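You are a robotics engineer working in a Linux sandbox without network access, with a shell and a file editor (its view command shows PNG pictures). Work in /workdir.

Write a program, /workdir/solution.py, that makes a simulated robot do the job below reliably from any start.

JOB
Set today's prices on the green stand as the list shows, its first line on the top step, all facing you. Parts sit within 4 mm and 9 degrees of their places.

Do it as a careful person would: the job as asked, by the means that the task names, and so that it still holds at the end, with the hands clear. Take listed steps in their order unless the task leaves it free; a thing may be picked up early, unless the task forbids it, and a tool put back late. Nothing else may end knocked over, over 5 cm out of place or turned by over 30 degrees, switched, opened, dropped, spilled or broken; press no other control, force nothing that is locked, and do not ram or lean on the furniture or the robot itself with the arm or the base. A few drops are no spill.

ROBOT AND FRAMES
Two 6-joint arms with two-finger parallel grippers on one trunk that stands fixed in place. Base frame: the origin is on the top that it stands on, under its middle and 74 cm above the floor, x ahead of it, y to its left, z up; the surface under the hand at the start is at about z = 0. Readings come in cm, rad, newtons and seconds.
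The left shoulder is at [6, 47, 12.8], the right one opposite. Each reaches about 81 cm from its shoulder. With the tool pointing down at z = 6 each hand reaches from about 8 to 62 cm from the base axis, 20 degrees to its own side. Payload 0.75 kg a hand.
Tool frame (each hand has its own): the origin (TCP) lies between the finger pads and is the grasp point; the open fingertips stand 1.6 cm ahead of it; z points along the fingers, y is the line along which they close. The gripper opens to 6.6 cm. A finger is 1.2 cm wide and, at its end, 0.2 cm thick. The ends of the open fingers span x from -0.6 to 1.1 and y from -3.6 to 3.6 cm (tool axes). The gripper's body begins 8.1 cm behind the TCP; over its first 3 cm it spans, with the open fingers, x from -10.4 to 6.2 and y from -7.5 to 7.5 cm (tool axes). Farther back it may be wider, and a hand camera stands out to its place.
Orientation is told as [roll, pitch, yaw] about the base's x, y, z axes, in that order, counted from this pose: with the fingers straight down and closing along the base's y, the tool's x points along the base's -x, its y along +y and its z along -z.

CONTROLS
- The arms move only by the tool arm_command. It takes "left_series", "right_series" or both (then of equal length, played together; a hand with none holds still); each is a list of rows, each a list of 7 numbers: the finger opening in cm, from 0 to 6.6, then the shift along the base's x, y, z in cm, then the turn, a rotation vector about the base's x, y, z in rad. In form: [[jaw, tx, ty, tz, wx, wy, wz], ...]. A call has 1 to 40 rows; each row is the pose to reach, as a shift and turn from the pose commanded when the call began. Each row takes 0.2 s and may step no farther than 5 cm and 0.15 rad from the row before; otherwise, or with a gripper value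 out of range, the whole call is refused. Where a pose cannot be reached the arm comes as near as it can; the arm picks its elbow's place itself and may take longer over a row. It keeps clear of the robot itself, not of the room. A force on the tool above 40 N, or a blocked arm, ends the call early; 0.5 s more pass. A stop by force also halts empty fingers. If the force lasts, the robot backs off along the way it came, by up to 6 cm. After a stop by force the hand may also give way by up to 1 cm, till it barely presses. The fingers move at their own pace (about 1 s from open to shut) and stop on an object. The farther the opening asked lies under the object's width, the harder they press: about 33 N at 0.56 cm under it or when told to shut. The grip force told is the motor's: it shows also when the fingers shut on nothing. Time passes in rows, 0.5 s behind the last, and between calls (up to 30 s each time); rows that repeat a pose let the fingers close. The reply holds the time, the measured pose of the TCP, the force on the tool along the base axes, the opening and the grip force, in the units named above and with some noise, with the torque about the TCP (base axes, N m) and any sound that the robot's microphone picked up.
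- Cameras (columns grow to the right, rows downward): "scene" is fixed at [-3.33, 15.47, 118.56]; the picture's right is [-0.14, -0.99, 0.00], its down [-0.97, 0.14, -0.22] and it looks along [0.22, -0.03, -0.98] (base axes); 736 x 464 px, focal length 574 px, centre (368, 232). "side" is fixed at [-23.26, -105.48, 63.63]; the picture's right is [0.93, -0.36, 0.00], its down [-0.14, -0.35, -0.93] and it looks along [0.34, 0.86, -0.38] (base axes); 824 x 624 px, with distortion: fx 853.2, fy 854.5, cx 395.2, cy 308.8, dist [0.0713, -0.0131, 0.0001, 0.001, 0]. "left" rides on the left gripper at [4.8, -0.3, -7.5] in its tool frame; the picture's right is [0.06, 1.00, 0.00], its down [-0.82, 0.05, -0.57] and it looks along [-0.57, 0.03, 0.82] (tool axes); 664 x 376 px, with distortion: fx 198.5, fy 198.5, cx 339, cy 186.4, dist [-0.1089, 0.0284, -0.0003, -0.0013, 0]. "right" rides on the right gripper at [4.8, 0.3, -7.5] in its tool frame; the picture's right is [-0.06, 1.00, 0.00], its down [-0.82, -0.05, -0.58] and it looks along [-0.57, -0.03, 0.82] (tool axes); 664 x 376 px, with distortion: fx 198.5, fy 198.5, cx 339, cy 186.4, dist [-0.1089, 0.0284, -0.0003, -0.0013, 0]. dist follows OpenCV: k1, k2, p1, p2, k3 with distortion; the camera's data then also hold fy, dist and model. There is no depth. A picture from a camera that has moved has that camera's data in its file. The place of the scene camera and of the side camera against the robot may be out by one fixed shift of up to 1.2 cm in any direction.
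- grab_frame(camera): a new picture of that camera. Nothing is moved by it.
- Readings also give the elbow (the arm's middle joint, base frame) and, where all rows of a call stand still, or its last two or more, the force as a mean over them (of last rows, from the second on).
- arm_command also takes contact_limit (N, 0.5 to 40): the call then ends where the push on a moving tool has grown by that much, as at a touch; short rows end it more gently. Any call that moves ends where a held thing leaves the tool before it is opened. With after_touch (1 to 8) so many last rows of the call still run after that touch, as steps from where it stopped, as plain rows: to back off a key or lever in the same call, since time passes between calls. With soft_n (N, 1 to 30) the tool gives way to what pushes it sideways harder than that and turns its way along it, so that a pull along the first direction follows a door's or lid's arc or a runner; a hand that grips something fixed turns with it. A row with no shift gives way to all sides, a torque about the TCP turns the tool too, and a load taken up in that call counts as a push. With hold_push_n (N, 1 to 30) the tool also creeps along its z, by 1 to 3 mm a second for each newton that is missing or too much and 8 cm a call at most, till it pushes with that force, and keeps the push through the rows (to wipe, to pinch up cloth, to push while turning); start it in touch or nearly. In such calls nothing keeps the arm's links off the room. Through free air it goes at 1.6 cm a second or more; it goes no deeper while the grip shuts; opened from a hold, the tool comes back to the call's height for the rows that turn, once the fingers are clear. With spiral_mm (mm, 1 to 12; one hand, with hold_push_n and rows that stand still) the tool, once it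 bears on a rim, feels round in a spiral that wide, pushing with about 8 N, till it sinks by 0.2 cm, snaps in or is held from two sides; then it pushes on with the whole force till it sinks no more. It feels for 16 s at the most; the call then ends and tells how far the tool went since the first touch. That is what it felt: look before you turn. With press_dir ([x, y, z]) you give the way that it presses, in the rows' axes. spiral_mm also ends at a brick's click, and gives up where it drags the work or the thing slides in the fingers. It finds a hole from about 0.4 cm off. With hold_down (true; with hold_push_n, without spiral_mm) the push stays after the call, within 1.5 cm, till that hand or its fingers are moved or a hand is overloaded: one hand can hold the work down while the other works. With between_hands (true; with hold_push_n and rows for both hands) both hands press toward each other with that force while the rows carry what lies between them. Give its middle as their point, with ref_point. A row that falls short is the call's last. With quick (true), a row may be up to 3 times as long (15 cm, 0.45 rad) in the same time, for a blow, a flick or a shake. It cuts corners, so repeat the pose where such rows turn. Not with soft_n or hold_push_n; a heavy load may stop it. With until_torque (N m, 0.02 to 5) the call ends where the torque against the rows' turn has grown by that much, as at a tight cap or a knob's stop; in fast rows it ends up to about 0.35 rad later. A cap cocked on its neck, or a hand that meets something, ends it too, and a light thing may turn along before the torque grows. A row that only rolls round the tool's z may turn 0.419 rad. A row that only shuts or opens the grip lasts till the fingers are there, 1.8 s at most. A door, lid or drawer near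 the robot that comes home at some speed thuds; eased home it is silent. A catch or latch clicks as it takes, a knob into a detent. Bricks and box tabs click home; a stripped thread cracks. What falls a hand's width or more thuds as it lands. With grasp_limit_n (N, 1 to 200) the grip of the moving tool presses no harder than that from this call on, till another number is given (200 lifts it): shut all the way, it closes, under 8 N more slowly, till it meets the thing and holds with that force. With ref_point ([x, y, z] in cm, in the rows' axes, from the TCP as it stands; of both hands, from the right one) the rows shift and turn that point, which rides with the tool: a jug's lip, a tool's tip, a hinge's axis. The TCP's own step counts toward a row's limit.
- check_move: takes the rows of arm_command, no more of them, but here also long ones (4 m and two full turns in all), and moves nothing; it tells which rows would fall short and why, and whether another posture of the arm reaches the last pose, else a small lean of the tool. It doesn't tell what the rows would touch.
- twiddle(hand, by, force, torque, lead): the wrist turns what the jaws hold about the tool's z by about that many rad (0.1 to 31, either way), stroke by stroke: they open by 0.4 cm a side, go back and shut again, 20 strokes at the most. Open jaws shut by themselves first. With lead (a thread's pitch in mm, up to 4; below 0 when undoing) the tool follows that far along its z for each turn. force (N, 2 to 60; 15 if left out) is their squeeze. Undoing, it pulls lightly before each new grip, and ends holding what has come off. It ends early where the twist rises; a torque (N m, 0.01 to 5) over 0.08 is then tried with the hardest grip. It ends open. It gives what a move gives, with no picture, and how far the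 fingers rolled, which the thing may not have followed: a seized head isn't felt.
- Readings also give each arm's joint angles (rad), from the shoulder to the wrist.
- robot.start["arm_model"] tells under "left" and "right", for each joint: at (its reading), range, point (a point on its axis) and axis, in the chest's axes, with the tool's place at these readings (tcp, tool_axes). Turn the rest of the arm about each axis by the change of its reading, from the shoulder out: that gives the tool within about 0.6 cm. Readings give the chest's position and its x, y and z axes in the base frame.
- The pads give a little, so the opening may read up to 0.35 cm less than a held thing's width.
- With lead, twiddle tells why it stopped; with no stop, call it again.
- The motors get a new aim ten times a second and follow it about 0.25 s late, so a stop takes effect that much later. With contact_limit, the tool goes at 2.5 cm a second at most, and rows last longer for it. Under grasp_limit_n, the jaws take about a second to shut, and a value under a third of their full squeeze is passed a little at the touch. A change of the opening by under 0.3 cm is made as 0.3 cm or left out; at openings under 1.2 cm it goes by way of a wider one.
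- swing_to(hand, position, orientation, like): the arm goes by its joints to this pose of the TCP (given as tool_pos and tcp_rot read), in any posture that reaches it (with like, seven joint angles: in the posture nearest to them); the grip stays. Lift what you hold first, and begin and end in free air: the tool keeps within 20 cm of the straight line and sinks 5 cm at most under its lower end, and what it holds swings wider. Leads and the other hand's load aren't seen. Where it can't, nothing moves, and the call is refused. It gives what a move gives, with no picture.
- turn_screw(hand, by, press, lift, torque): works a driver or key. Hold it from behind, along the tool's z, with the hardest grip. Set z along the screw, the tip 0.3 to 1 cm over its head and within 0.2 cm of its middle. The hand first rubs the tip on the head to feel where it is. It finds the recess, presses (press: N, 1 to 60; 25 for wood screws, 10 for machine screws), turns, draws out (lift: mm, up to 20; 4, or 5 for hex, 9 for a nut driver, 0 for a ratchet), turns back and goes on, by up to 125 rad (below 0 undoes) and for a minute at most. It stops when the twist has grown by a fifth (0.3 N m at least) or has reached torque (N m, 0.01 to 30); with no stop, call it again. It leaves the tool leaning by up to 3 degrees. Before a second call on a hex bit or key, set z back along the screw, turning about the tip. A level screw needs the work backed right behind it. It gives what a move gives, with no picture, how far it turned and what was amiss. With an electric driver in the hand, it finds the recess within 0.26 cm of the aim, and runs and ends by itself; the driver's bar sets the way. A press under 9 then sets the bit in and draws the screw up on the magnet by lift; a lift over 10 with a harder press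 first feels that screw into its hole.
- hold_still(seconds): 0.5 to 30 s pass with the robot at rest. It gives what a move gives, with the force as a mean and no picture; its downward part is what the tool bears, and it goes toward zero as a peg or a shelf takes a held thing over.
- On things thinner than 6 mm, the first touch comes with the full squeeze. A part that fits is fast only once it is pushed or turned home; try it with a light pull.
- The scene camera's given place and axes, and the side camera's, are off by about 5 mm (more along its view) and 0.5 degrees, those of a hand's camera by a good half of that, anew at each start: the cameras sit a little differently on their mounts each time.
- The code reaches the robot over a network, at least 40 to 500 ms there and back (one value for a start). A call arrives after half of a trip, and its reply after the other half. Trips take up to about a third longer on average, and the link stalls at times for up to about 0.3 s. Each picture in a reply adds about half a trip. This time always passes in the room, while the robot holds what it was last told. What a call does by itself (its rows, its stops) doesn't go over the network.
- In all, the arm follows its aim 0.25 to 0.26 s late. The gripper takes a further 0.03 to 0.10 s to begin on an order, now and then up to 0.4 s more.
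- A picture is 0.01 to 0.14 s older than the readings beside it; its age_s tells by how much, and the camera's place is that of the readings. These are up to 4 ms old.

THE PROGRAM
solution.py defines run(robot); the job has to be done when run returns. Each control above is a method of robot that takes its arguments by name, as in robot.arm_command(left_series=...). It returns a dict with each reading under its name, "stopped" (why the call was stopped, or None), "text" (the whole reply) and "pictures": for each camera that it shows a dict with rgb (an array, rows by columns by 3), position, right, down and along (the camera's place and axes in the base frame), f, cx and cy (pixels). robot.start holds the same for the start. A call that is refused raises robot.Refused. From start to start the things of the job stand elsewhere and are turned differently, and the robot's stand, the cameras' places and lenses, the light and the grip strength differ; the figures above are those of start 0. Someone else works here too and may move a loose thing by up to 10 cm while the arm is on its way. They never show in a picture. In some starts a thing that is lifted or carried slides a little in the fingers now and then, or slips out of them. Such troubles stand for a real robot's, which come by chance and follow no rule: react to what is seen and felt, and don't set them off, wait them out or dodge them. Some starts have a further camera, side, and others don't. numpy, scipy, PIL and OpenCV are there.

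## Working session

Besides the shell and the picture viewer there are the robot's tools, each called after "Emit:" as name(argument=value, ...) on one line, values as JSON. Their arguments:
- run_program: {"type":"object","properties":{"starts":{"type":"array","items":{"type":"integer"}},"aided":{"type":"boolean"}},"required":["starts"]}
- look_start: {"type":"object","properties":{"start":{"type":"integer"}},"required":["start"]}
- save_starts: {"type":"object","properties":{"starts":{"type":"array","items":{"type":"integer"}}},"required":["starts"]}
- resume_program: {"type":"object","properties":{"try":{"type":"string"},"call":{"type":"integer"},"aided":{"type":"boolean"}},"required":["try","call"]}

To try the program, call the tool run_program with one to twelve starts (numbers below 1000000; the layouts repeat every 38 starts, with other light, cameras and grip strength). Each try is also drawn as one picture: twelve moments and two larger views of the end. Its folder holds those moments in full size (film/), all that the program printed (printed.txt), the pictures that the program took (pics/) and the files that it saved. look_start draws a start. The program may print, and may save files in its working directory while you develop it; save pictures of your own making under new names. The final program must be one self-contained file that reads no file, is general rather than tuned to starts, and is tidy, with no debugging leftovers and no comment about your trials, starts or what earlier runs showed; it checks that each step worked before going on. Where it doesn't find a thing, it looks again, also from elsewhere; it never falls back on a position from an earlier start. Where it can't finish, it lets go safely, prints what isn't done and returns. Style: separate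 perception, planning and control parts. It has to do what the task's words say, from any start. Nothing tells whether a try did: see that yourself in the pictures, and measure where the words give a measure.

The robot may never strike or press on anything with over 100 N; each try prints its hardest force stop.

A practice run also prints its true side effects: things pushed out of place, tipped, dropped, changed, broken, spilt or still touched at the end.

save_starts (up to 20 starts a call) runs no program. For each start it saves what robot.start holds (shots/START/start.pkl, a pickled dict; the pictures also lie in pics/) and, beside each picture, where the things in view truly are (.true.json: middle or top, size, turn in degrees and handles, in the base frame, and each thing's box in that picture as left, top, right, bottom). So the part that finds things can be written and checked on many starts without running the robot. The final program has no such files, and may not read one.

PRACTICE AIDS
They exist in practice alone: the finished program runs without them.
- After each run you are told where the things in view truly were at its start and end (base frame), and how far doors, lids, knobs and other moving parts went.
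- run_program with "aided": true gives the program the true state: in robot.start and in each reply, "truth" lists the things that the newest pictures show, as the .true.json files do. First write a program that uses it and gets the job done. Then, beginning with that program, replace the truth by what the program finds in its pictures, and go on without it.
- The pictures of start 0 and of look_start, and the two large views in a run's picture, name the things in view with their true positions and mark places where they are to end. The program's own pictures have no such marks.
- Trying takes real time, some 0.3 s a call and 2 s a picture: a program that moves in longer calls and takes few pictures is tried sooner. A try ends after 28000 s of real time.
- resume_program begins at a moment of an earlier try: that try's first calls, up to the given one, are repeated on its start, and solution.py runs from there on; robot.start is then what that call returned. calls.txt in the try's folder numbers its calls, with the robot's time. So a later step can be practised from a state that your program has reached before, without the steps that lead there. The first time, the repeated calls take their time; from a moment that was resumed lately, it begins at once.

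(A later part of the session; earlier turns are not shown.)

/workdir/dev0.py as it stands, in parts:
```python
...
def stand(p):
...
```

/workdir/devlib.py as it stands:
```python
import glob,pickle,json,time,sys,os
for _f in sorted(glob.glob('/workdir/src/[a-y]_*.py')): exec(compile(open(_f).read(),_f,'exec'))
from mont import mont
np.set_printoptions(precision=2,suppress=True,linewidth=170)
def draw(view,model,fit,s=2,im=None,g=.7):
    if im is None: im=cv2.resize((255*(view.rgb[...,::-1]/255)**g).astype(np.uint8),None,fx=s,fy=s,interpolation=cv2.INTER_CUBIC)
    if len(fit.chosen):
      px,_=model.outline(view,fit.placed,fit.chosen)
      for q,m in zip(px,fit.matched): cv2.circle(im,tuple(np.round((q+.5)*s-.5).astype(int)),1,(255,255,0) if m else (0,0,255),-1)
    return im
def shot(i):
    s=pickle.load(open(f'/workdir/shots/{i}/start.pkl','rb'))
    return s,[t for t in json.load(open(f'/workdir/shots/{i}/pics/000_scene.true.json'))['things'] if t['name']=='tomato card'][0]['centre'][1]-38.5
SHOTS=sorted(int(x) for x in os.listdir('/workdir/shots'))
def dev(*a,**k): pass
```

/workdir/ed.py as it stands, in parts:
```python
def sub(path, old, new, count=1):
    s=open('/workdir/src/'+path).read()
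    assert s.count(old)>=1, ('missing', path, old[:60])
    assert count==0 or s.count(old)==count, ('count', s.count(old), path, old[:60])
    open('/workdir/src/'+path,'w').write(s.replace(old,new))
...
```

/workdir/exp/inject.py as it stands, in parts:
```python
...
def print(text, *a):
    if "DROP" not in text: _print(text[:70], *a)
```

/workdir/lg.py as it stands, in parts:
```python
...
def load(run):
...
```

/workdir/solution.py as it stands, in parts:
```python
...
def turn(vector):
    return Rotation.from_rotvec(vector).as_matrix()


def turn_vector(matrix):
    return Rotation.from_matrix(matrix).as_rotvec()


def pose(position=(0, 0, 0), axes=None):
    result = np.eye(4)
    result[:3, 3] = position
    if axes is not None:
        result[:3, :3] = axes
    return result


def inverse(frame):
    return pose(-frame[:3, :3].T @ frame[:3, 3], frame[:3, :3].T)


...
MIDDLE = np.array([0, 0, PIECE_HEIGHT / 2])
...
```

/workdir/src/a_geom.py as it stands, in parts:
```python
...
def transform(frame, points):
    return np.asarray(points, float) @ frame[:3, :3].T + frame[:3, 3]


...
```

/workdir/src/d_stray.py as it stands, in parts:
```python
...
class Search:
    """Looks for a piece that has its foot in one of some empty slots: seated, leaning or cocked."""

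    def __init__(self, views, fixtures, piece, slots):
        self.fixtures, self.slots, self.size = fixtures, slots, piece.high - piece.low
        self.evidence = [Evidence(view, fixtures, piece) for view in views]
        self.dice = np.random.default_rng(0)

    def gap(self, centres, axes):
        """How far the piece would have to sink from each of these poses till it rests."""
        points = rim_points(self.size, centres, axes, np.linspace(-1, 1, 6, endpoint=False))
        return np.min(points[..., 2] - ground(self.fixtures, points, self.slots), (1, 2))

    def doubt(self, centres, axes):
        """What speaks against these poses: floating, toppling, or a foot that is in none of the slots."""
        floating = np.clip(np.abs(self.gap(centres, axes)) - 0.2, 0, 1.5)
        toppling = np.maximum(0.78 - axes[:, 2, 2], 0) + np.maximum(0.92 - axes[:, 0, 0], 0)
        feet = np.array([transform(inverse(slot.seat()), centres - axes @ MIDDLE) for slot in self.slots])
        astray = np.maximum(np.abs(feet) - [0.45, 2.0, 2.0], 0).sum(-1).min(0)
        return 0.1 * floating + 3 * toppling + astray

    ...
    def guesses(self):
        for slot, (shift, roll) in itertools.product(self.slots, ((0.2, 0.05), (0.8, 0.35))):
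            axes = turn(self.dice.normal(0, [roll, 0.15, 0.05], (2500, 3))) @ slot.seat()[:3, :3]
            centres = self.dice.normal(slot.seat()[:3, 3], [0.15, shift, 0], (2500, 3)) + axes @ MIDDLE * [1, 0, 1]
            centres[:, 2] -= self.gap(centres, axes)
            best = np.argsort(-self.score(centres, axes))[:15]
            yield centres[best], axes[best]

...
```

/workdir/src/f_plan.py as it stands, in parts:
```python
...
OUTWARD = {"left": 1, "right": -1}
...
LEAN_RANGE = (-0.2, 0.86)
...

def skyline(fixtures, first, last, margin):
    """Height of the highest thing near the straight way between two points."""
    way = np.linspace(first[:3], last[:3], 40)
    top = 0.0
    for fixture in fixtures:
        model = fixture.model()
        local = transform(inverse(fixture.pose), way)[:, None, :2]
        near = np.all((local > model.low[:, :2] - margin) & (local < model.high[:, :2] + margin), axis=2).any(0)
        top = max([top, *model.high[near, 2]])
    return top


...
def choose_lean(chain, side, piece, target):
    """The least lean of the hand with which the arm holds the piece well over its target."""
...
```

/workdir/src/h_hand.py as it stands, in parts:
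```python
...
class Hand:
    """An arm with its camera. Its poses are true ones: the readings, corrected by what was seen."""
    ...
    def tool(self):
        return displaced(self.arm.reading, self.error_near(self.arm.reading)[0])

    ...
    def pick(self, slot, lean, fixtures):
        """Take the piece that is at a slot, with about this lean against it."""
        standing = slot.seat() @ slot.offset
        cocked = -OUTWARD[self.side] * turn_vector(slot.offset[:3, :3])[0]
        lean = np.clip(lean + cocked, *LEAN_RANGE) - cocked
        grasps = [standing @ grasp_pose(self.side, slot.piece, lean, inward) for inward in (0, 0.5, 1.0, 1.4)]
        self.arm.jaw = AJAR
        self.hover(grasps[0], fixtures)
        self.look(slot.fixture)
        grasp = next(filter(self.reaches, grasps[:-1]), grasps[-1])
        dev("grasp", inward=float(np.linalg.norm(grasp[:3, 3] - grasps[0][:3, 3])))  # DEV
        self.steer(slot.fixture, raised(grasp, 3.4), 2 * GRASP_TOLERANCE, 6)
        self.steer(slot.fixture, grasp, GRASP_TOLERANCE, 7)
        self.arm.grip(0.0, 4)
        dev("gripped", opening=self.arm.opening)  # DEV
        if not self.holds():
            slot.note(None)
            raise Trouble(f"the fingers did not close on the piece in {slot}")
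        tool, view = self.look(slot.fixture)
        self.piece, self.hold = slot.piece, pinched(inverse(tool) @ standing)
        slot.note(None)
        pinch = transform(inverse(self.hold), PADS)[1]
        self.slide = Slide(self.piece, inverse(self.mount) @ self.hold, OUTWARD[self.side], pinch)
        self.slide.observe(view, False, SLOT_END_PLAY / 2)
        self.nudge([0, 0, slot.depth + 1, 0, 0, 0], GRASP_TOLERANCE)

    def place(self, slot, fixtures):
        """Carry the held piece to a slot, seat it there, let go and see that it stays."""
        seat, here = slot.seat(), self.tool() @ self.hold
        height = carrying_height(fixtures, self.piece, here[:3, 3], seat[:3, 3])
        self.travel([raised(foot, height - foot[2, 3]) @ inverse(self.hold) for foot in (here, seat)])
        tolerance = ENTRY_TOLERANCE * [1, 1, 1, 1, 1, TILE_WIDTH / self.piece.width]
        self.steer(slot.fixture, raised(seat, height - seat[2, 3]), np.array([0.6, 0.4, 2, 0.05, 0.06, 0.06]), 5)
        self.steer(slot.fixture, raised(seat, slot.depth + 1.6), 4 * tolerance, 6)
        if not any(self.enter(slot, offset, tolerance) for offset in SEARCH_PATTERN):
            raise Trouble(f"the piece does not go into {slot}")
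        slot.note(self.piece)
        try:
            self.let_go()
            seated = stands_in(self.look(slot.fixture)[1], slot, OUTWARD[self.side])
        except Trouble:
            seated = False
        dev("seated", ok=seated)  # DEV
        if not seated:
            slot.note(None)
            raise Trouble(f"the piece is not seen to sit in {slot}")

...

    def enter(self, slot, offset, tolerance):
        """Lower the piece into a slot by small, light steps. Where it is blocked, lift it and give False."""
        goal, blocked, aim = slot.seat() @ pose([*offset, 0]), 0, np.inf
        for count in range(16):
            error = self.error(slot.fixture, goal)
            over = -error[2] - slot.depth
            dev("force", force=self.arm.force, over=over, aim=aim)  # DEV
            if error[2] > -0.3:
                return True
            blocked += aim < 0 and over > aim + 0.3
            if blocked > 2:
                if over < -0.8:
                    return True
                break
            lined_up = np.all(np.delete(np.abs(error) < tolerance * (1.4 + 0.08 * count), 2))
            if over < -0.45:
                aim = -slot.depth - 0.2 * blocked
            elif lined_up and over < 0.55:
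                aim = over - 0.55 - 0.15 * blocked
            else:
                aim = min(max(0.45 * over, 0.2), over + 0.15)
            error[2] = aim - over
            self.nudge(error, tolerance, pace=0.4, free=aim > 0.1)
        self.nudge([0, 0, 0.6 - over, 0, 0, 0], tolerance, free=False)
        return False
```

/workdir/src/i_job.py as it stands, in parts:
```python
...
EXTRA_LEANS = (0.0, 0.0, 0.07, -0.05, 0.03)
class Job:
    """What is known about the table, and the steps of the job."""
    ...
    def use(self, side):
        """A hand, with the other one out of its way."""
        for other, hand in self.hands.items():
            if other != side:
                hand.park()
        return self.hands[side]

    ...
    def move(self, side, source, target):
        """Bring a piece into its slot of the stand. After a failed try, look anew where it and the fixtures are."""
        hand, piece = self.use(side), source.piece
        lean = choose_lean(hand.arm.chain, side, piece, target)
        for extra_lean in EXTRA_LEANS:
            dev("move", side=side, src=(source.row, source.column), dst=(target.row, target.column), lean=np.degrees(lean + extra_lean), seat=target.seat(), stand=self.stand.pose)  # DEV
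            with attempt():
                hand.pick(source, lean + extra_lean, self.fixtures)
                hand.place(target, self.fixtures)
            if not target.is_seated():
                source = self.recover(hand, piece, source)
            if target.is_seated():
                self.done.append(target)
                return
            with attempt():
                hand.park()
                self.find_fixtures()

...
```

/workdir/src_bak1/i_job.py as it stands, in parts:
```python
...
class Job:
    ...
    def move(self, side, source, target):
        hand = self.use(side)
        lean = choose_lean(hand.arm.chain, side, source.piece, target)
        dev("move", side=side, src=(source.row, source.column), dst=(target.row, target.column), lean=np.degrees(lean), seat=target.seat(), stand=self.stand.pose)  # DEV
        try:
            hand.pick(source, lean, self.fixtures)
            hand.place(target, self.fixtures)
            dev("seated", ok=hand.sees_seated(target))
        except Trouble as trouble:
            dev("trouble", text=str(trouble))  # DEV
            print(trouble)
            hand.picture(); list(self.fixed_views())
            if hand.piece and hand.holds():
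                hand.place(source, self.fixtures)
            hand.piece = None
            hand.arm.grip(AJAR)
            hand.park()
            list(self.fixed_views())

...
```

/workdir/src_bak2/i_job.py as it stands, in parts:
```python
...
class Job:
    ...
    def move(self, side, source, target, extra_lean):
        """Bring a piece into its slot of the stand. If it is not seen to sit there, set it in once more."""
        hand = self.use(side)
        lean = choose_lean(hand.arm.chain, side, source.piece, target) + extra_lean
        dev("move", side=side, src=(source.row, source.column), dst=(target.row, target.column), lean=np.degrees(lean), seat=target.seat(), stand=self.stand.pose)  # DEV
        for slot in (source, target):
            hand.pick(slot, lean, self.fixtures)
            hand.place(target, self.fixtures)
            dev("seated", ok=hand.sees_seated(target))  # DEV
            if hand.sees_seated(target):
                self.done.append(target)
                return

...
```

```bash
cd /workdir && cat src/g_arm.py src/d_piece.py src/a_geom.py src/z_dev.py
```

```text
# =============================================================================
# Control: one arm, moved by its own readings
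# =============================================================================

class Trouble(Exception):
    """A step did not work."""


@contextlib.contextmanager
def attempt():
    """Tell of a step that does not work, and go on."""
    try:
        yield
    except Trouble as trouble:
        dev("trouble", text=str(trouble))  # DEV
        print(f"A step failed: {trouble}.")


class Chain:
    """The arm's kinematics."""

    TURNING = [0, 1, 3, 4, 5, 6]

    def __init__(self, start, side):
        model = start["arm_model"][side]
        chest = np.array(start["chest position"], float)
        self.rest = np.array(model["at"])[self.TURNING]
        self.points = np.array(model["point"])[self.TURNING] + chest
        self.axes = unit(np.array(model["axis"])[self.TURNING])
        self.tool = pose(model["tcp"] + chest, turn(turn_vector(np.array(model["tool_axes"]).T)))
        self.shoulder = self.points[1]
        self.wrist = transform(inverse(self.tool), self.points[4])

    def forward(self, joints):
        """The tool's pose, and how it shifts and turns with each joint."""
        frame, points, axes = np.eye(4), [], []
        for point, axis, angle in zip(self.points, self.axes, joints - self.rest):
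            points.append(transform(frame, point))
            axes.append(frame[:3, :3] @ axis)
            rotation = turn(axis * angle)
            frame = frame @ pose(point - rotation @ point, rotation)
        tool = frame @ self.tool
        return tool, np.hstack([np.cross(axes, tool[:3, 3] - points), axes]).T

    def solve(self, goal, joints):
        for _ in range(6):
            tool, jacobian = self.forward(joints)
            step = np.linalg.solve(jacobian.T @ jacobian + 1e-3 * np.eye(6), jacobian.T @ difference(goal, tool))
            joints = joints + step / max(1, np.abs(step).max() / 0.4)
        return joints

    def stretch(self, tool):
        """Distance from the shoulder to the wrist with the tool at this pose."""
        return np.linalg.norm(transform(tool, self.wrist) - self.shoulder)


class Friction:
    """Tracks how far each joint's command must lead before the joint follows.

    lead is the command's place within the joint's dead band and play is half that band's width;
    a small Kalman filter per joint corrects both whenever a joint is seen to slide or to stick.
    """

    def __init__(self):
        self.play = np.array([4.0, 15.0, 7.0, 8.0, 5.0, 4.0]) * 1e-3
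        self.lead = np.zeros(6)
        self.cover = np.zeros((6, 2, 2))
        self.travelled(np.zeros((1, 6)))

    def travelled(self, steps):
        """A long move was made, by these joint steps."""
        for step in steps:
            self.lead = np.clip(self.lead + step, -self.play, self.play)
        self.cover[:, 0, 1] = self.cover[:, 1, 0] = 0
        self.cover[:, 0, 0] = (0.35 * self.play) ** 2
        self.cover[:, 1, 1] = np.minimum(self.cover[:, 1, 1] + (0.15 * self.play) ** 2, (0.25 * self.play) ** 2)

    def slack(self, wanted):
        """What to add to the command before each joint starts to turn the wanted way."""
        way = np.sign(wanted)
        doubt = np.sqrt(np.maximum(self.cover[:, 0, 0] + self.cover[:, 1, 1] - 2 * way * self.cover[:, 0, 1], 0))
        pressing = self.lead - np.clip(self.lead, -1.15 * self.play, 1.15 * self.play)
        return way * np.maximum(self.play - way * (self.lead - pressing) - 0.5 * doubt, 0) - pressing

    def nudged(self, ordered, wanted, moved):
        self.lead += ordered - moved
        for joint, way in enumerate(np.sign(wanted)):
            surplus = way * self.lead[joint] - self.play[joint]
            slid = way * moved[joint] > 5e-4
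            if way == 0 or not (slid or surplus > 0):
                continue
            row = np.array([way, -1.0])
            cover = self.cover[joint] + np.diag([5e-4, 3e-4]) ** 2
            gain = cover @ row / (row @ cover @ row + 7e-4 ** 2)
            self.lead[joint] -= gain[0] * surplus
            self.play[joint] = np.clip(self.play[joint] - gain[1] * surplus, 1e-3, 0.04)
            self.cover[joint] = cover - np.outer(gain, row @ cover)


class Arm:
    """Turns poses and small corrections into rows for the robot."""

    def __init__(self, robot, side):
        self.robot, self.side = robot, side
        self.chain = Chain(robot.start, side)
        self.friction = Friction()
        self.note(robot.start)
        self.jaw = min(self.opening, WIDE_OPEN)

    def note(self, reply):
        angles = reply[self.side + "_tcp_rot"]
        self.reading = pose(reply[self.side + "_tool_pos"], Rotation.from_euler("xyz", angles).as_matrix() @ DOWN)
        self.joints = np.array(reply[self.side + "_joint angles"])[Chain.TURNING]
        self.opening = reply[self.side + "_gripper_width"]
        self.force = np.array(reply[self.side + "_wrist_force"])  # DEV
        self.stopped = reply["stopped"] or ("out of reach" if "out of reach" in reply["text"] else None)

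    def commanded(self):
        return self.chain.forward(self.joints + self.friction.lead)[0]

    def play(self, origin, poses):
        rows = [[float(self.jaw)] + difference(goal, origin).tolist() for goal in poses]
        try:
            self.note(self.robot.arm_command(**{self.side + "_series": rows}))
        except self.robot.Refused as refusal:
            raise Trouble(f"a move of the {self.side} arm was refused: {refusal}") from refusal

    def check(self):
        if self.stopped:
            raise Trouble(f"the {self.side} arm was stopped: {self.stopped}")

    def reaches(self, step):
        """Whether the arm could make this shift and turn."""
        reply = self.robot.check_move(**{self.side + "_series": [[float(self.jaw), *map(float, step)]]})
        return "short by" not in reply["text"]

    def travel(self, waypoints, pace=3.0):
        """Go through the waypoints in straight lines that start and end gently."""
        here = origin = self.commanded()
        poses = []
        for goal in waypoints:
            step = difference(goal, here)
            count = int(np.ceil(1.5 * max(np.linalg.norm(step[:3]) / pace, np.linalg.norm(step[3:]) / 0.14, 1)))
            shares = np.arange(1, count + 1) / count
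            poses += [displaced(here, step * share * share * (3 - 2 * share)) for share in shares]
            here = goal
        poses.append(here)
        for first in range(0, len(poses), 40):
            part = poses[first:first + 40]
            joints = [self.joints + self.friction.lead]
            for goal in part:
                joints.append(self.chain.solve(goal, joints[-1]))
            self.play(origin, part)
            self.friction.travelled(np.diff(joints, axis=0))
            self.check()
            origin = part[-1]

    def nudge(self, step, point, tolerance, pace=0.6, free=True):
        """Shift and turn a point of the tool by a little, taking up each joint's slack first.

        Joints that would have to reverse are spared where the tolerance allows. Without free, the
        tool may meet something, so nothing is learnt from a joint that does not follow.
        """
        tool, jacobian = self.chain.forward(self.joints)
        jacobian[:3] += np.cross(jacobian[3:].T, tool[:3, :3] @ point).T
        scaled, aim = jacobian / tolerance[:, None], step / tolerance
        options = []
        for used in itertools.product((1.0, 0.0), repeat=6):
            columns = scaled * used
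            solver = np.linalg.solve(columns.T @ columns + 4 * np.eye(6), columns.T)
            scatter = (4e-4 * np.array(used) + 0.08 * np.abs(self.friction.slack(solver @ aim))) * scaled
            options.append((np.sum((scaled @ solver @ aim - aim) ** 2) + np.sum(scatter ** 2), solver))
        solver = min(options[:-1], key=lambda option: option[0])[1]
        wanted = solver @ aim
        outcome = difference(self.chain.forward(self.joints + wanted)[0] @ pose(point), tool @ pose(point))
        wanted += solver @ (scaled @ wanted - outcome / tolerance)
        slack = self.friction.slack(wanted)

        before, command = self.joints, self.joints + self.friction.lead
        count = int(np.ceil(max(np.linalg.norm(step[:3]) / pace, np.abs(wanted).max() / 0.05)))
        path = [*np.linspace(command, command + slack, 2 + int(np.abs(slack).max() / 0.035))[1:],
                *np.linspace(command + slack, command + slack + wanted, 1 + count)[1:]]
        self.play(self.commanded(), [self.chain.forward(joints)[0] for joints in path + 2 * path[-1:]])
        if self.stopped or free and np.abs(wanted).max() > 0.06:
            self.friction.travelled([slack + wanted])
        else:
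            self.friction.nudged(slack + wanted, wanted * free, self.joints - before)
        dev("nudge", side=self.side, wanted=wanted, slack=slack, moved=self.joints - before, play=self.friction.play.copy(), q=before, free=free)  # DEV
        self.check()

    def grip(self, jaw, rows=3):
        self.jaw, before = jaw, self.joints
        self.play(np.eye(4), [np.eye(4)] * rows)
        self.friction.nudged(np.zeros(6), np.zeros(6), self.joints - before)


# =============================================================================
# Perception: one piece, seen edge-on by the hand that is at it
# =============================================================================

def rim_breaks(view, placed, rim):
    """Where the colour changes along a line on a piece's rim: the points, and how strongly."""
    dense = np.vstack([np.linspace(first, last, 60, endpoint=False) for first, last in zip(rim, rim[1:])])
    lengths = np.r_[0, np.cumsum(np.linalg.norm(np.diff(view.project(transform(placed, dense)), axis=0), axis=1))]
    even = np.stack([np.interp(np.arange(0, lengths[-1] + 4, 0.5), lengths, column) for column in dense.T], 1)
    pixels = view.project(transform(placed, even[:, None] + np.outer(np.linspace(-0.12, 0.12, 5), [1, 0, 0])))
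    profile = gaussian_filter1d(view.colours(pixels).mean(1), 1.2, axis=0)
    slope = np.linalg.norm(np.gradient(profile, axis=0), axis=1)
    peaks = np.flatnonzero((slope >= maximum_filter1d(slope, 9)) & view.covers(pixels[:, 2], 1))
    peaks = peaks[(peaks >= 8) & (peaks < len(slope) - 8)]
    sharp, broad = (tint(profile[peaks + reach]) - tint(profile[peaks - reach]) for reach in (4, 8))
    strength = np.minimum(np.linalg.norm(sharp, axis=1), np.linalg.norm(2 * sharp - broad, axis=1))
    keep = np.sort(np.argsort(-strength)[:min(10, np.sum(strength > 0.035))])
    return even[peaks[keep]], strength[keep]


class Slide:
    """How far a piece has shifted (y, z) and turned in its own plane, searched for on a grid.

    The evidence is where the colour breaks along the piece's rim: at the foot and the top of the
    camera's end, whose y has the sign near, and at the top of the other end.
    """

    GRID = np.stack(np.meshgrid(np.arange(-15, 16) * 0.04, np.arange(-36, 21) * 0.05, np.arange(-17, 18) * 0.015,
                                indexing="ij"), -1)
    PIVOT = np.array([0, 0, 4.2])

    def __init__(self, piece, placed, near, pinch=0.0):
        self.first, self.near, self.pinch, self.step = placed, near, pinch, np.zeros(3)
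        self.eye = inverse(placed)[:3, 3]
        end = near * piece.width / 2
        self.rim = np.array([[0, end, 0], [0, end, 2.2], [0, end, PIECE_HEIGHT], [0, -end, PIECE_HEIGHT]])
        arms = (self.rim - self.PIVOT) @ [0, 1, 1j]
        moved = arms * np.exp(1j * self.GRID[..., 2:]) + (self.GRID @ [1, 1j, 0])[..., None] + 1j * self.PIVOT[2]
        self.bearings = self.bearing(moved.real, moved.imag)

    def bearing(self, y, z):
        return self.near * np.arctan2(self.eye[1] - y, self.eye[2] - z)

    def placed(self):
        """The piece's likely pose in the camera's frame."""
        return self.first @ pose(self.PIVOT + [0, *self.step[:2]], turn([self.step[2], 0, 0])) @ pose(-self.PIVOT)

    def odds(self, end_play):
        """Between two pictures a piece mostly stays, now and then sags, and seldom is knocked askew."""
        events = ((1.0, [0, 0, 0], [0.05 + end_play / 2, 0.04, 0.006]),
                  (0.05, [0, -0.35, 0.04 * self.pinch], [0.07, 0.3, 0.01 + 0.03 * abs(self.pinch)]),
                  (0.0025, [0, 0, 0], [0.25, 0.5, 0.14]))
        return sum(weight * np.exp(-0.5 * np.sum(((self.GRID - self.step - change) / spread) ** 2, -1))
                   for weight, change, spread in events)

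    def observe(self, view, foot_seen, end_play=0.0):
        """Follow the piece into a new picture. Gives the number of corners that show where they should."""
        beyond, placed = np.array([0, 2.5 * self.near, 0]), self.placed()
        breaks, strength = rim_breaks(view, placed, [self.rim[0] + beyond, *self.rim, self.rim[-1] - beyond])
        _, y, z = transform(inverse(self.first) @ placed, breaks).T
        scale = np.arange(-0.5, 1.6, 0.001)
        pixels = (scale[:, None] - self.bearing(y, z)) * view.focal[1]
        support = np.log1p(np.exp(-0.5 * (pixels / 1.2) ** 2) @ (60 * np.minimum(strength / 0.2, 1) ** 3))
        passed = (pixels > 0) @ np.maximum(strength - 0.1, 0)
        corners = np.interp(self.bearings[..., [0, 2, 3] if foot_seen else [2, 3]], scale, support)
        corners[..., -1] *= (self.bearings[..., 3] - self.bearings[..., 2]) * view.focal[1] > 4
        amiss = np.interp(self.bearings[..., 2:] - 0.025, scale, passed)
        amiss -= np.interp(self.bearings[..., [0 if foot_seen else 1, 2]] + 0.025, scale, passed)
        odds = self.odds(end_play) * np.exp(corners.sum(-1) - np.clip(15 * amiss, 0, 3).sum(-1))
        best = self.GRID.reshape(-1, 3)[odds.argmax()]
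        odds *= np.all(np.abs(self.GRID - best) < [0.1, 0.12, 0.02], axis=-1)
        self.step = np.tensordot(odds, self.GRID, 3) / odds.sum()
        return int(np.sum(np.tensordot(odds, corners, 3) > odds.sum()))


def pinched(hold):
    """A piece's pose in the tool once the pads have centred it and pressed it flat between them."""
    normal = [0, np.sign(hold[1, 0]), 0]
    axes = turn(np.cross(hold[:3, 0], normal)) @ hold[:3, :3]
    return pose(transform(hold, Slide.PIVOT) * [1, 0, 1], axes) @ pose(-Slide.PIVOT)


def foot_in_sight(view, slide, fixture):
    """Whether the foot of a piece's near end shows, with no other piece behind it to blend with."""
    to_fixture = inverse(fixture.pose) @ view.pose
    eye, model = to_fixture[:3, 3], fixture.model()
    sight = transform(to_fixture @ slide.placed(), slide.rim[0] + [[0, 0, 0], [0, 0.5 * slide.near, 0]]) - eye
    distance, _, box = model.cast(eye, unit(sight))
    on_piece = np.isfinite(distance) & np.isclose((model.high - model.low)[box, 0], PIECE_THICKNESS)
    beyond_end = slide.near * (inverse(slide.placed())[1, 3] - slide.rim[0, 1]) > 1
    return beyond_end and distance[0] > np.linalg.norm(sight[0]) and not on_piece.any()


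def shows_rim(view, placed, piece):
    """Whether a piece's colour shows where its top is at this pose in the camera's frame."""
    colour = view.median_colour(transform(placed, piece.top()))
    return colour is not None and np.linalg.norm(chroma(colour) - chroma(piece.colour)) < 0.4


def stands_in(view, slot, near):
    """Whether a view from over a slot shows the top of its piece where that is when the piece is seated."""
    for lean in (0.0, -0.035, 0.035, -0.07, 0.07):
        placed = inverse(view.pose) @ slot.seat() @ pose(axes=turn([0, lean, 0]))
        if not shows_rim(view, placed, slot.piece):
            continue
        slide = Slide(slot.piece, placed, near)
        corners = slide.observe(view, False, SLOT_END_PLAY)
        dev("stands", lean=lean, corners=corners, step=slide.step)  # DEV
        if corners >= (2 if slot.width == CARD_WIDTH else 1) and np.all(np.abs(slide.step) < [0.35, 0.35, 0.07]):
            return True
    return False
"""Sets the prices of the list on the green stand.

The fixed cameras find the stand and the two racks; the list, the tiles and the cards are read from
pictures. Each piece is then pinched by its faces and lowered into its slot, while the hand's own camera
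measures the hand against the rack or the stand, and the piece against the fingers.
"""

import contextlib
import copy
import itertools

import cv2
import numpy as np
from scipy.ndimage import gaussian_filter1d, maximum_filter1d
from scipy.optimize import linear_sum_assignment
from scipy.spatial.transform import Rotation


# =============================================================================
# Geometry (cm, rad; a pose is a 4 x 4 matrix)
# =============================================================================

def turn(vector):
    return Rotation.from_rotvec(vector).as_matrix()


def turn_vector(matrix):
    return Rotation.from_matrix(matrix).as_rotvec()


def pose(position=(0, 0, 0), axes=None):
    result = np.eye(4)
    result[:3, 3] = position
    if axes is not None:
        result[:3, :3] = axes
    return result


def inverse(frame):
    return pose(-frame[:3, :3].T @ frame[:3, 3], frame[:3, :3].T)


def transform(frame, points):
    return np.asarray(points, float) @ frame[:3, :3].T + frame[:3, 3]


def difference(goal, now):
    """Shift and turn, in the parent's axes, that lead from one pose to the other."""
    return np.r_[goal[:3, 3] - now[:3, 3], turn_vector(goal[:3, :3] @ now[:3, :3].T)]


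def displaced(frame, step):
    return pose(frame[:3, 3] + step[:3], turn(step[3:]) @ frame[:3, :3])


def raised(frame, height):
    return pose([0, 0, height]) @ frame


def unit(vectors):
    return vectors / (np.linalg.norm(vectors, axis=-1, keepdims=True) + 1e-12)


import pickle as _pk, traceback as _tb, time as _tm
_LOG = []
def dev(kind, **data):
    for k, v in list(data.items()):
        if isinstance(v, Model): data[k] = {a: getattr(v, a) for a in ("low", "high", "top", "side", "trust") if hasattr(v, a)}
        elif isinstance(v, (Fit, Piece)): data[k] = {a: b for a, b in vars(v).items() if a != "obs"}
    _LOG.append((kind, data))
class _Proxy:
    def __init__(s, r): s.r = r; s.start = r.start; s.Refused = r.Refused
    def __getattr__(s, name):
        def call(**k):
            r = getattr(s.r, name)(**k)
            c = dict(r); c["pictures"] = {n: {a: b for a, b in p.items() if a != "rgb"} for n, p in r.get("pictures", {}).items()}
            _LOG.append((name, dict(args=k, reply=c))); return r
        return call
_run = run
def run(robot):
    t = _tm.process_time()
    _LOG.append(("start", dict(reply={k: v for k, v in robot.start.items() if k != "pictures"})))
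    try: _run(_Proxy(robot))
    except Exception: print(_tb.format_exc()[-900:])
    _pk.dump(_LOG, open("log.pkl", "wb")); print("cpu", round(_tm.process_time() - t))
```

```bash
cd /workdir && cat t34.py t35.py lg.py; python - <<'E'
import sys; sys.argv=['x']
from lg import *
import types
mod=types.ModuleType('solution');mod.Piece=Piece;sys.modules['solution']=mod
D=pickle.load(open('v/drops.pkl','rb'))
print(len(D))
for m in D:
    t=m['t']
    if t and t['tilt']>8: print(m['key'],m['side'],m['slot'],m['k'],t['name'],np.round(t['centre']-transform(m['seat'],[0,0,3]),1),t['yaw'],t['tilt'])
s=pickle.load(open('shots/0/start.pkl','rb'))
print(s['arm_model']['left']['range'])
E
```

```text
from lg import *
import devlib
from t33 import setup
S=[]
for m in pickle.load(open('v/drops.pkl','rb')): S.append((m['key'],m))
for m in pickle.load(open('v/found.pkl','rb')): S.append((m['key'],m))
G={};devlib.dev=lambda k,**d:G.update(d);last=None
for n,(key,m) in enumerate(S):
    if n%2!=int(sys.argv[1]): continue
    if 'e' in m:
        e=m['e'];FX=[make_stand(),make_rack('left'),make_rack('right')];V=[];W=m['W'];p=e['piece'];pc=Piece(p['width'],p['colour'],p['digit']);spot=e['spot']
        for f in FX:
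            f.pose,c=e['fixtures'][f.name]
            for s,x in zip(f.slots,c): s.note(x and Piece(x[0],x[1]),x[2] if x else 0)
        for i,pic,cam,mount,*_ in m['views']:
            v=getview(dict(pic=pic));v.pose=cam;[v.hide(transform(inverse(mount),finger_points(h,3,sg)),2) for sg in(-1,1) for h in FINGER_HULLS];V.append(v)
    else: FX,V,W=setup(m);pc=m['piece'];spot=m['seat'][:3,3]
    t0=time.time();r=find_standing(V,FX,pc,spot);t=m['t'];Q=W@G['found'];e=transform(Q,MIDDLE)-t['centre'];tilt=np.degrees(np.arccos(Q[2,2]));good=np.abs(e).max()<.25 and abs(tilt-t['tilt'])<4.5
    tag='%.2f'%G['score']+'k'*bool(G['known'])+'C'*(pc.width==8)
    if t['tilt']>45 and r is None: print('L'+tag[1:],end=' ')
    elif good and r is not None: print('U'+tag[1:],end=' ')
    else: print('\n',key,tag,'accepted' if r is not None else 'missed',e.round(2),'tilt %.0f/%d'%(tilt,t['tilt']),'%.0fs'%(time.time()-t0))
from lg import *
import devlib
from t33 import setup
S=[]
for m in pickle.load(open('v/drops.pkl','rb')): S.append((m['key'],m))
for m in pickle.load(open('v/found.pkl','rb')): S.append((m['key'],m))
G={};devlib.dev=lambda k,**d:G.update(d);R={}
def case(m):
    if 'e' in m:
        e=m['e'];FX=[make_stand(),make_rack('left'),make_rack('right')];V=[];W=m['W'];p=e['piece'];pc=Piece(p['width'],p['colour'],p['digit']);spot=e['spot']
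        for f in FX:
            f.pose,c=e['fixtures'][f.name]
            for s,x in zip(f.slots,c): s.note(x and Piece(x[0],x[1]),x[2] if x else 0)
        for i,pic,cam,mount,*_ in m['views']:
            v=getview(dict(pic=pic));v.pose=cam;[v.hide(transform(inverse(mount),finger_points(h,3,sg)),2) for sg in(-1,1) for h in FINGER_HULLS];V.append(v)
    else: FX,V,W=setup(m);pc=m['piece'];spot=m['seat'][:3,3]
    return FX,V,W,pc,spot
if __name__=='__main__':
  for n,(key,m) in enumerate(S):
    if n%2!=int(sys.argv[1]): continue
    FX,V,W,pc,spot=case(m)
    R[key]=Search(V,FX,pc,empty_slots(FX,spot)[:3]).best()
  pickle.dump(R,open('v/res%s.pkl'%sys.argv[1],'wb'))
"""usage: lg.py RUN [from to kinds]  -> prints log;  lg.py RUN pic i j k -> v/a.png overlays for log entries"""
from devlib import *
def load(run):
    d=glob.glob(f'/workdir/runs/*{run}')[0];L=pickle.load(open(d+'/log.pkl','rb'))
    files=[f for f in sorted(glob.glob(d+'/pics/*.png'),key=lambda f:int(os.path.basename(f).split('_')[0])) if not os.path.basename(f).startswith('000')]
    n=0;cur=None
    for k,e in L:
        if k=='grab_frame':
            cur=dict(e['reply']['pictures'][e['args']['camera']]);cur['file']=files[n] if n<len(files) else None;n+=1
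        e['pic']=cur
    return L
def getview(e):
    p=dict(e['pic']);p['rgb']=cv2.imread(p['file'])[...,::-1];return View(p)
def getmodel(e,sp=.4):
    m=e['model'];return Model(list(zip(m['low'],m['high'],m['top'],m['side'],m['trust'])),sp)
def getfit(e): f=e['fit'];return Fit(f['placed'],f['chosen'],f['matched'])
def f6(v): return '[%5.2f %5.2f %5.2f |%5.1f %5.1f %5.1f]'%(*v[:3],*np.degrees(v[3:]))
def mi(v): return ' '.join('%d'%round(x*1000) for x in v)
def line(k,e):
    if k=='look': return f"{e['side'][0]} {e['name'][:7]} n{e['fit']['count']} {e['fit']['share']:.2f} jump{f6(e['jump'])} sp{e['span']}"
    if k=='held': return f"c{e['corners']} foot{int(e['foot'])} step{np.round(e['step']*[1,1,57.3],2)}" 
    if k=='steer': return f6(e['error'])
    if k=='nudge': return f"w {mi(e['wanted'])} | m {mi(e['moved'])} | s {mi(e['slack'])} | p {mi(e['play'])}"
    if k=='arm_command': return e['reply']['stopped'] or ([l for l in e['reply']['text'].split('\n') if 'sound' in l or 'heard' in l] or None)
    if k in('grab_frame','start'): return None
    return ' '.join(f'{a}={np.round(b,2) if isinstance(b,(float,np.ndarray)) else b}' for a,b in e.items() if a!='pic' and np.ndim(b)<2 and not isinstance(b,dict))
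if __name__=='__main__':
    L=load(sys.argv[1]);a=sys.argv[2:]
    if a and a[0] in('pic','zoom','raw'):
        ims=[]
        for i in map(int,a[1:]):
            k,e=L[i];v=getview(e);s=2 if a[0]=='pic' else 4
            im=draw(v,getmodel(e,.2 if k=='held' else .4),getfit(e),s) if 'fit' in e and a[0]!='raw' else draw(v,None,Fit(None),s)
            ims.append(im[:480,340:1000] if s==2 else im[0:1080,1140:1560])
        cv2.imwrite('/workdir/v/a.png',mont(ims,min(3,len(ims)),660,480) if s==2 else mont(ims,len(ims),280,720))
    else:
        for i,(k,e) in list(enumerate(L))[int(a[0]) if a else 0:int(a[1]) if len(a)>1 else None]:
            if len(a)>2 and k not in a[2:]: continue
            t=line(k,e)
            if t: print(i,k,t)
53
013_start28:356 left (1, 0) 1 number five tile [-1.2 -0.9  0. ] -90.0 10
013_start28:393 left (1, 2) 3 carrot card [-0.3 -0.7  0. ] -90.0 10
013_start28:430 left (1, 1) 2 number one tile [-0.2 -7.6  0. ] -10.0 90
013_start28:467 left (0, 1) 1 number four tile [-0.4 -0.7  0. ] -90.0 10
013_start28:505 right (3, 0) 1 number zero tile [-1.7 -0.6 -0. ] -90.0 10
013_start28:542 right (2, 2) 3 aubergine card [-1.  -0.7 -0. ] -90.0 10
013_start28:579 right (0, 1) 2 number zero tile [-0.9 -0.6 -0. ] -90.0 10
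013_start28:616 right (1, 0) 2 number one tile [-1.7 -0.6 -0. ] -90.0 10
013_start30:852 left (2, 2) 3 tomato card [-2.5  0.4 -1.6] -155.0 90
013_start30:889 left (0, 1) 1 number four tile [-2.2 -0.3  0. ] -90.0 10
013_start30:926 left (1, 1) 1 number one tile [-1.4 -0.2  0. ] -90.0 10
013_start30:964 right (2, 0) 3 number five tile [-3.4  1.2 -1.6] -123.0 90
013_start30:1011 right (3, 0) 2 number zero tile [-1.9 -0.1  0. ] -90.0 10
013_start32:237 left (1, 0) 2 number five tile [ 0.1 -0.8  0. ] -90.0 10
013_start32:274 left (2, 2) 1 tomato card [ 0.9 -0.8  0. ] -90.0 10
013_start32:353 left (2, 1) 1 number eight tile [ 0.9 -0.8  0. ] -90.0 10
013_start32:428 right (3, 1) 2 number seven tile [ 0.9 -0.5  0. ] -90.0 10
013_start32:465 right (3, 0) 2 number zero tile [ 0.1 -0.4  0. ] -90.0 10
013_start32:502 right (2, 2) 2 aubergine card [ 0.1 -0.5  0. ] -90.0 10
013_start32:539 right (0, 1) 2 number zero tile [-3.7  0.4 -2.3] -86.0 104
013_start32:576 right (0, 0) 3 number two tile [-4.8  2.1 -3. ] -152.0 90
013_start32:618 right (1, 0) 2 number one tile [0.  0.3 0.5] -95.0 30
013_start32:660 right (2, 1) 3 number zero tile [-1.  -0.3 -1.6] -94.0 90
013_start33:322 left (0, 0) 2 number zero tile [-4.1  0.7 -2.2] -90.0 106
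013_start33:359 left (1, 1) 3 number one tile [0.2 1.5 0.4] -87.0 20
013_start33:406 left (1, 0) 3 number five tile [-5.6  1.1 -2.4] -94.0 106
013_start33:481 right (2, 2) 3 aubergine card [-0.7  1.   0. ] -90.0 10
013_start33:518 right (2, 0) 3 number five tile [ 0.4  0.5 -0.9] -90.0 75
013_start33:555 right (0, 1) 3 number zero tile [-0.6 -5.5 -1.6] 8.0 90
013_start33:597 right (0, 0) 3 number two tile [-0.3 -3.3 -0.3] 90.0 105
013_start34:621 left (1, 2) 3 carrot card [-1.7  0.3 -1.6] -86.0 90
013_start34:658 left (1, 1) 3 number one tile [ 0.8 -2.4 -1. ] 180.0 90
013_start34:695 left (2, 2) 2 tomato card [-0.9  0.8  0. ] -90.0 10
013_start34:732 left (0, 1) 1 number four tile [-0.5  5.1 -0.3] 90.0 106
013_start34:769 left (0, 0) 2 number zero tile [ 0.8  2.3 -1. ] 0.0 90
013_start34:807 right (0, 0) 3 number two tile [-1.3 -4.4 -1.6] -145.0 90
013_start34:844 right (3, 0) 3 number zero tile [-0.9  1.7  0. ] -90.0 10
013_start34:881 right (2, 2) 2 aubergine card [-0.9  1.5  0. ] -90.0 10
013_start35:623 left (0, 0) 3 number zero tile [0.6 0.8 0.4] -90.0 18
013_start35:660 left (1, 1) 3 number one tile [0.3 0.4 0. ] -90.0 10
013_start35:734 left (1, 2) 2 carrot card [1.1 0.5 0. ] -90.0 10
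013_start35:772 right (2, 2) 3 aubergine card [-5.4 -9.1 -5.4] -90.0 90
013_start35:888 right (0, 0) 2 number two tile [0.8 0.6 0. ] -90.0 10
013_start35:925 right (3, 0) 2 number zero tile [ 5.7 -3.3 -6.6] 25.0 90
[[-3.05433, 3.05433], [-1.81514, 1.22173], [0.0, 0.0], [0.03491, 3.10669], [-3.05433, 3.05433], [-1.8326, 2.19911], [-3.05433, 3.05433]]
```

```bash
cd /workdir && cat ed.py && cat > e1.py <<'E'
from ed import sub
sub('d_stray.py', '''    """Looks for a piece that has its foot in one of some empty slots: seated, leaning or cocked."""''',
 '''    """Looks for a piece that has a corner in one of some empty slots: seated, cocked or over on its side."""''')
sub('d_stray.py', '''        """What speaks against these poses: floating, toppling, or a foot that is in none of the slots."""
        floating = np.clip(np.abs(self.gap(centres, axes)) - 0.2, 0, 1.5)
        toppling = np.maximum(0.78 - axes[:, 2, 2], 0) + np.maximum(0.92 - axes[:, 0, 0], 0)
        feet = np.array([transform(inverse(slot.seat()), centres - axes @ MIDDLE) for slot in self.slots])
        astray = np.maximum(np.abs(feet) - [0.45, 2.0, 2.0], 0).sum(-1).min(0)
''','''        """What speaks against these poses: floating, toppling, or a foot that is in none of the slots."""
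        floating = np.clip(np.abs(self.gap(centres, axes)) - 0.2, 0, 1.5)
        toppling = np.maximum(-axes[:, 2, 2], 0) + np.maximum(0.92 - axes[:, 0, 0], 0)
        feet = np.array([transform(inverse(slot.seat()), centres - axes @ MIDDLE) for slot in self.slots])
        astray = np.maximum(np.abs(feet) - [0.45, 2.0, 3.0], 0).sum(-1).min(0)
''')
sub('d_stray.py','((0.2, 0.05), (0.8, 0.35))','((0.2, 0.05), (0.8, 0.35), (1.5, 1.0))')
sub('f_plan.py','''def skyline(''','''def grasp_lean(side, offset, wanted):
    """The lean against a piece with this offset from its seat that the hand has room for, nearest to the wanted."""
    cocked = -OUTWARD[side] * turn_vector(offset[:3, :3])[0]
    return np.clip(wanted + cocked, LEAN_RANGE[0], LEAN_RANGE[1] - 0.15 * abs(cocked)) - cocked


def set_down_pose(side, piece, slot, excess):
    """A piece's pose in a slot: seated or, held with a lean that is beyond the hand's range, cocked on a corner."""
    roll = OUTWARD[side] * excess
    return slot.seat() @ pose([0, slot.depth * np.sin(roll), piece.width / 2 * abs(np.sin(roll))], turn([roll, 0, 0]))


def skyline(''')
sub('h_hand.py','''        cocked = -OUTWARD[self.side] * turn_vector(slot.offset[:3, :3])[0]
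        lean = np.clip(lean + cocked, *LEAN_RANGE) - cocked
''','')
sub('h_hand.py','with about this lean against it','with this lean against it')
sub('h_hand.py','''    def place(self, slot, fixtures):
        """Carry the held piece to a slot, seat it there, let go and see that it stays."""
        seat, here = slot.seat(), self.tool() @ self.hold
''','''    def place(self, slot, fixtures, excess_lean=0.0):
        """Carry the held piece to a slot, seat it there, let go and see that it stays."""
        seat, here = set_down_pose(self.side, self.piece, slot, excess_lean), self.tool() @ self.hold
''')
sub('h_hand.py','self.enter(slot, offset, tolerance) for offset','self.enter(slot, seat @ pose([*offset, 0]), tolerance) for offset')
sub('h_hand.py','def enter(self, slot, offset, tolerance):','def enter(self, slot, goal, tolerance):')
sub('h_hand.py','goal, blocked, aim = slot.seat() @ pose([*offset, 0]), 0, np.inf','blocked, aim = 0, np.inf')
sub('i_job.py','''        """Bring a piece into its slot of the stand. After a failed try, look anew where it and the fixtures are."""
        hand, piece = self.use(side), source.piece
        lean = choose_lean(hand.arm.chain, side, piece, target)
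        for extra_lean in EXTRA_LEANS:
''','''        """Bring a piece into its slot of the stand.

        After a failed try, look anew where it and the fixtures are. A piece that has fallen too far over
        to be held upright is first turned up in the slot where it is.
        """
        hand, piece = self.use(side), source.piece
        for extra_lean in EXTRA_LEANS:
            lean = grasp_lean(side, source.offset, choose_lean(hand.arm.chain, side, piece, target) + extra_lean)
            excess_lean = lean - np.clip(lean, *LEAN_RANGE)
''')
sub('i_job.py','lean=np.degrees(lean + extra_lean)','lean=np.degrees(lean)')
sub('i_job.py','''                hand.pick(source, lean + extra_lean, self.fixtures)
                hand.place(target, self.fixtures)
''','''                hand.pick(source, lean, self.fixtures)
                hand.place(source if excess_lean else target, self.fixtures, excess_lean)
''')
E
python e1.py; cat > exp/topple.py <<'E'

_move = Job.move
def _toppling(job, side, source, target):
    rack = job.racks[side]; row = [s for s in rack.slots if s.row == source.row]
    ways = [w for w in (1, -1) if source.width == 4 and (source.column + w < 0 or row[source.column + w].piece is None)]
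    ways = [w for w in ways if source.column + w >= 0] 
    if not ways: return _move(job, side, source, target)
    real = Hand.place
    def fake(hand, slot, fixtures, excess=0.0):
        Hand.place = real
        real(hand, source, fixtures, -ways[0] * 0.72)
    Hand.place = fake
    realpick = Hand.pick
    def pick(hand, slot, lean, fixtures):
        Hand.pick = realpick
        realpick(hand, slot, -0.15 if ways[0] > 0 else 0.6, fixtures)
    Hand.pick = pick
    print("TOPPLE", side, source.row, source.column, ways[0])
    _move(job, side, source, target)
Job.move = _toppling
_print = print
def print(text, *a): _print(text[:90], *a)
E
cat src/[a-z]_*.py exp/topple.py > solution.py; cat devlib.py | head -20; (python t34.py 0 > o1.txt & python t34.py 1 > o2.txt; wait); cat o1.txt o2.txt
```

```text
def sub(path, old, new, count=1):
    s=open('/workdir/src/'+path).read()
    assert s.count(old)>=1, ('missing', path, old[:60])
    assert count==0 or s.count(old)==count, ('count', s.count(old), path, old[:60])
    open('/workdir/src/'+path,'w').write(s.replace(old,new))
def between(path, first, last, new):
    s=open('/workdir/src/'+path).read();a=s.index(first);b=len(s) if last is None else s.index(last,a)
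    open('/workdir/src/'+path,'w').write(s[:a]+new+s[b:])
import glob,pickle,json,time,sys,os
for _f in sorted(glob.glob('/workdir/src/[a-y]_*.py')): exec(compile(open(_f).read(),_f,'exec'))
from mont import mont
np.set_printoptions(precision=2,suppress=True,linewidth=170)
def draw(view,model,fit,s=2,im=None,g=.7):
    if im is None: im=cv2.resize((255*(view.rgb[...,::-1]/255)**g).astype(np.uint8),None,fx=s,fy=s,interpolation=cv2.INTER_CUBIC)
    if len(fit.chosen):
      px,_=model.outline(view,fit.placed,fit.chosen)
      for q,m in zip(px,fit.matched): cv2.circle(im,tuple(np.round((q+.5)*s-.5).astype(int)),1,(255,255,0) if m else (0,0,255),-1)
    return im
def shot(i):
    s=pickle.load(open(f'/workdir/shots/{i}/start.pkl','rb'))
    return s,[t for t in json.load(open(f'/workdir/shots/{i}/pics/000_scene.true.json'))['things'] if t['name']=='tomato card'][0]['centre'][1]-38.5
SHOTS=sorted(int(x) for x in os.listdir('/workdir/shots'))
def dev(*a,**k): pass
U.76 L.60 U.95 
 013_start28:579 0.95 accepted [0.23 0.06 0.12] tilt 5/10 4s
U.95 U.86 L.58 U.95 
 013_start32:274 0.79C accepted [ 0.3  -0.15 -0.04] tilt 6/10 4s
U.92 U.90 U.84C L.53 L.59 U.02 U.91 L.53 
 013_start33:597 0.71 accepted [-0.06  0.38  0.58] tilt 64/105 4s
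L.67 
 013_start34:732 0.88 accepted [-0.    0.04  0.1 ] tilt 73/106 4s
L.59 U.90C U.93 U.82C L.42C U.95 L.54 L.52C U.87 U.91 U.91 U.91 U.81C L.63 L.47 U.90 
 014_start37:2259 0.87 accepted [0.18 0.03 0.47] tilt 8/10 3s

 014_start37:2316 0.78 accepted [-1.09  1.44  2.27] tilt 15/90 4s
U.73C U.90 U.92 
 014_start49:1405 0.91 accepted [0.08 0.03 0.14] tilt 76/106 3s
L.59C L.39C U.81C L.47 L.57 L.55 L.50 L.36 L.69 
 014_start69:1213 0.72 accepted [ 5.35 -8.22  1.98] tilt 49/1 4s
U.90 L.53C U.91 U.95 U.92 U.91 L.66 
 014_start77:876 0.80C accepted [ 0.16 -0.08  0.51] tilt 7/0 4s
U.01 U.94 L.55 U.93 
 014_start77:1732 0.61 missed [-0.27  0.17  1.07] tilt 5/10 4s

 013_start28:393 0.76C accepted [ 0.33 -0.03 -0.  ] tilt 6/10 4s
U.95 U.88C U.93 L.44C U.96 
 013_start30:1011 0.96 accepted [0.26 0.12 0.11] tilt 5/10 4s
U.97 
 013_start32:311 0.96 accepted [ 0.04 -0.01  0.27] tilt 3/3 4s
U.87 U.99 L.58 U.81 L.61 L.61 U.87C L.55 L.54C U.78C 
 013_start34:769 0.71 accepted [3.16 0.34 3.6 ] tilt 6/90 4s
U.00 U.92 U.88 
 013_start35:734 0.84C accepted [ 0.29 -0.12  0.02] tilt 6/10 4s
U.91 U.97 L.53C L.61C U.93 U.93 U.90 
 014_start37:782 0.69 missed [ 5.15 10.19  2.66] tilt 48/0 4s
U.83C L.64 U.83 U.92 
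 014_start37:2303 0.73 accepted [-1.03  1.51  2.37] tilt 15/90 4s

 014_start37:2329 0.73 accepted [-1.3   1.44  2.37] tilt 10/90 4s
U.83C U.02 
 014_start49:1392 0.89 accepted [ 0.06 -0.01  0.17] tilt 75/106 4s

 014_start49:1418 0.85 accepted [0.02 0.01 0.19] tilt 74/106 4s
L.41C U.78 L.55 L.68 L.46 U.92 L.49 
 014_start69:1144 0.78 accepted [-0.09 -0.3   0.04] tilt 69/75 4s

 014_start69:1170 0.88 accepted [-0.12 -0.19  0.24] tilt 64/75 3s

 014_start69:1226 0.67 missed [ 4.79 -7.87  2.09] tilt 44/1 4s
L.55C L.52C U.93 U.83C U.95 
 014_start77:726 0.81 accepted [ 0.01  0.28 -0.01] tilt 68/75 4s

 014_start77:752 0.84 accepted [ 0.08  0.31 -0.24] tilt 70/75 4s
U.02 U.99 L.55 L.59 U.86 U.93 
```

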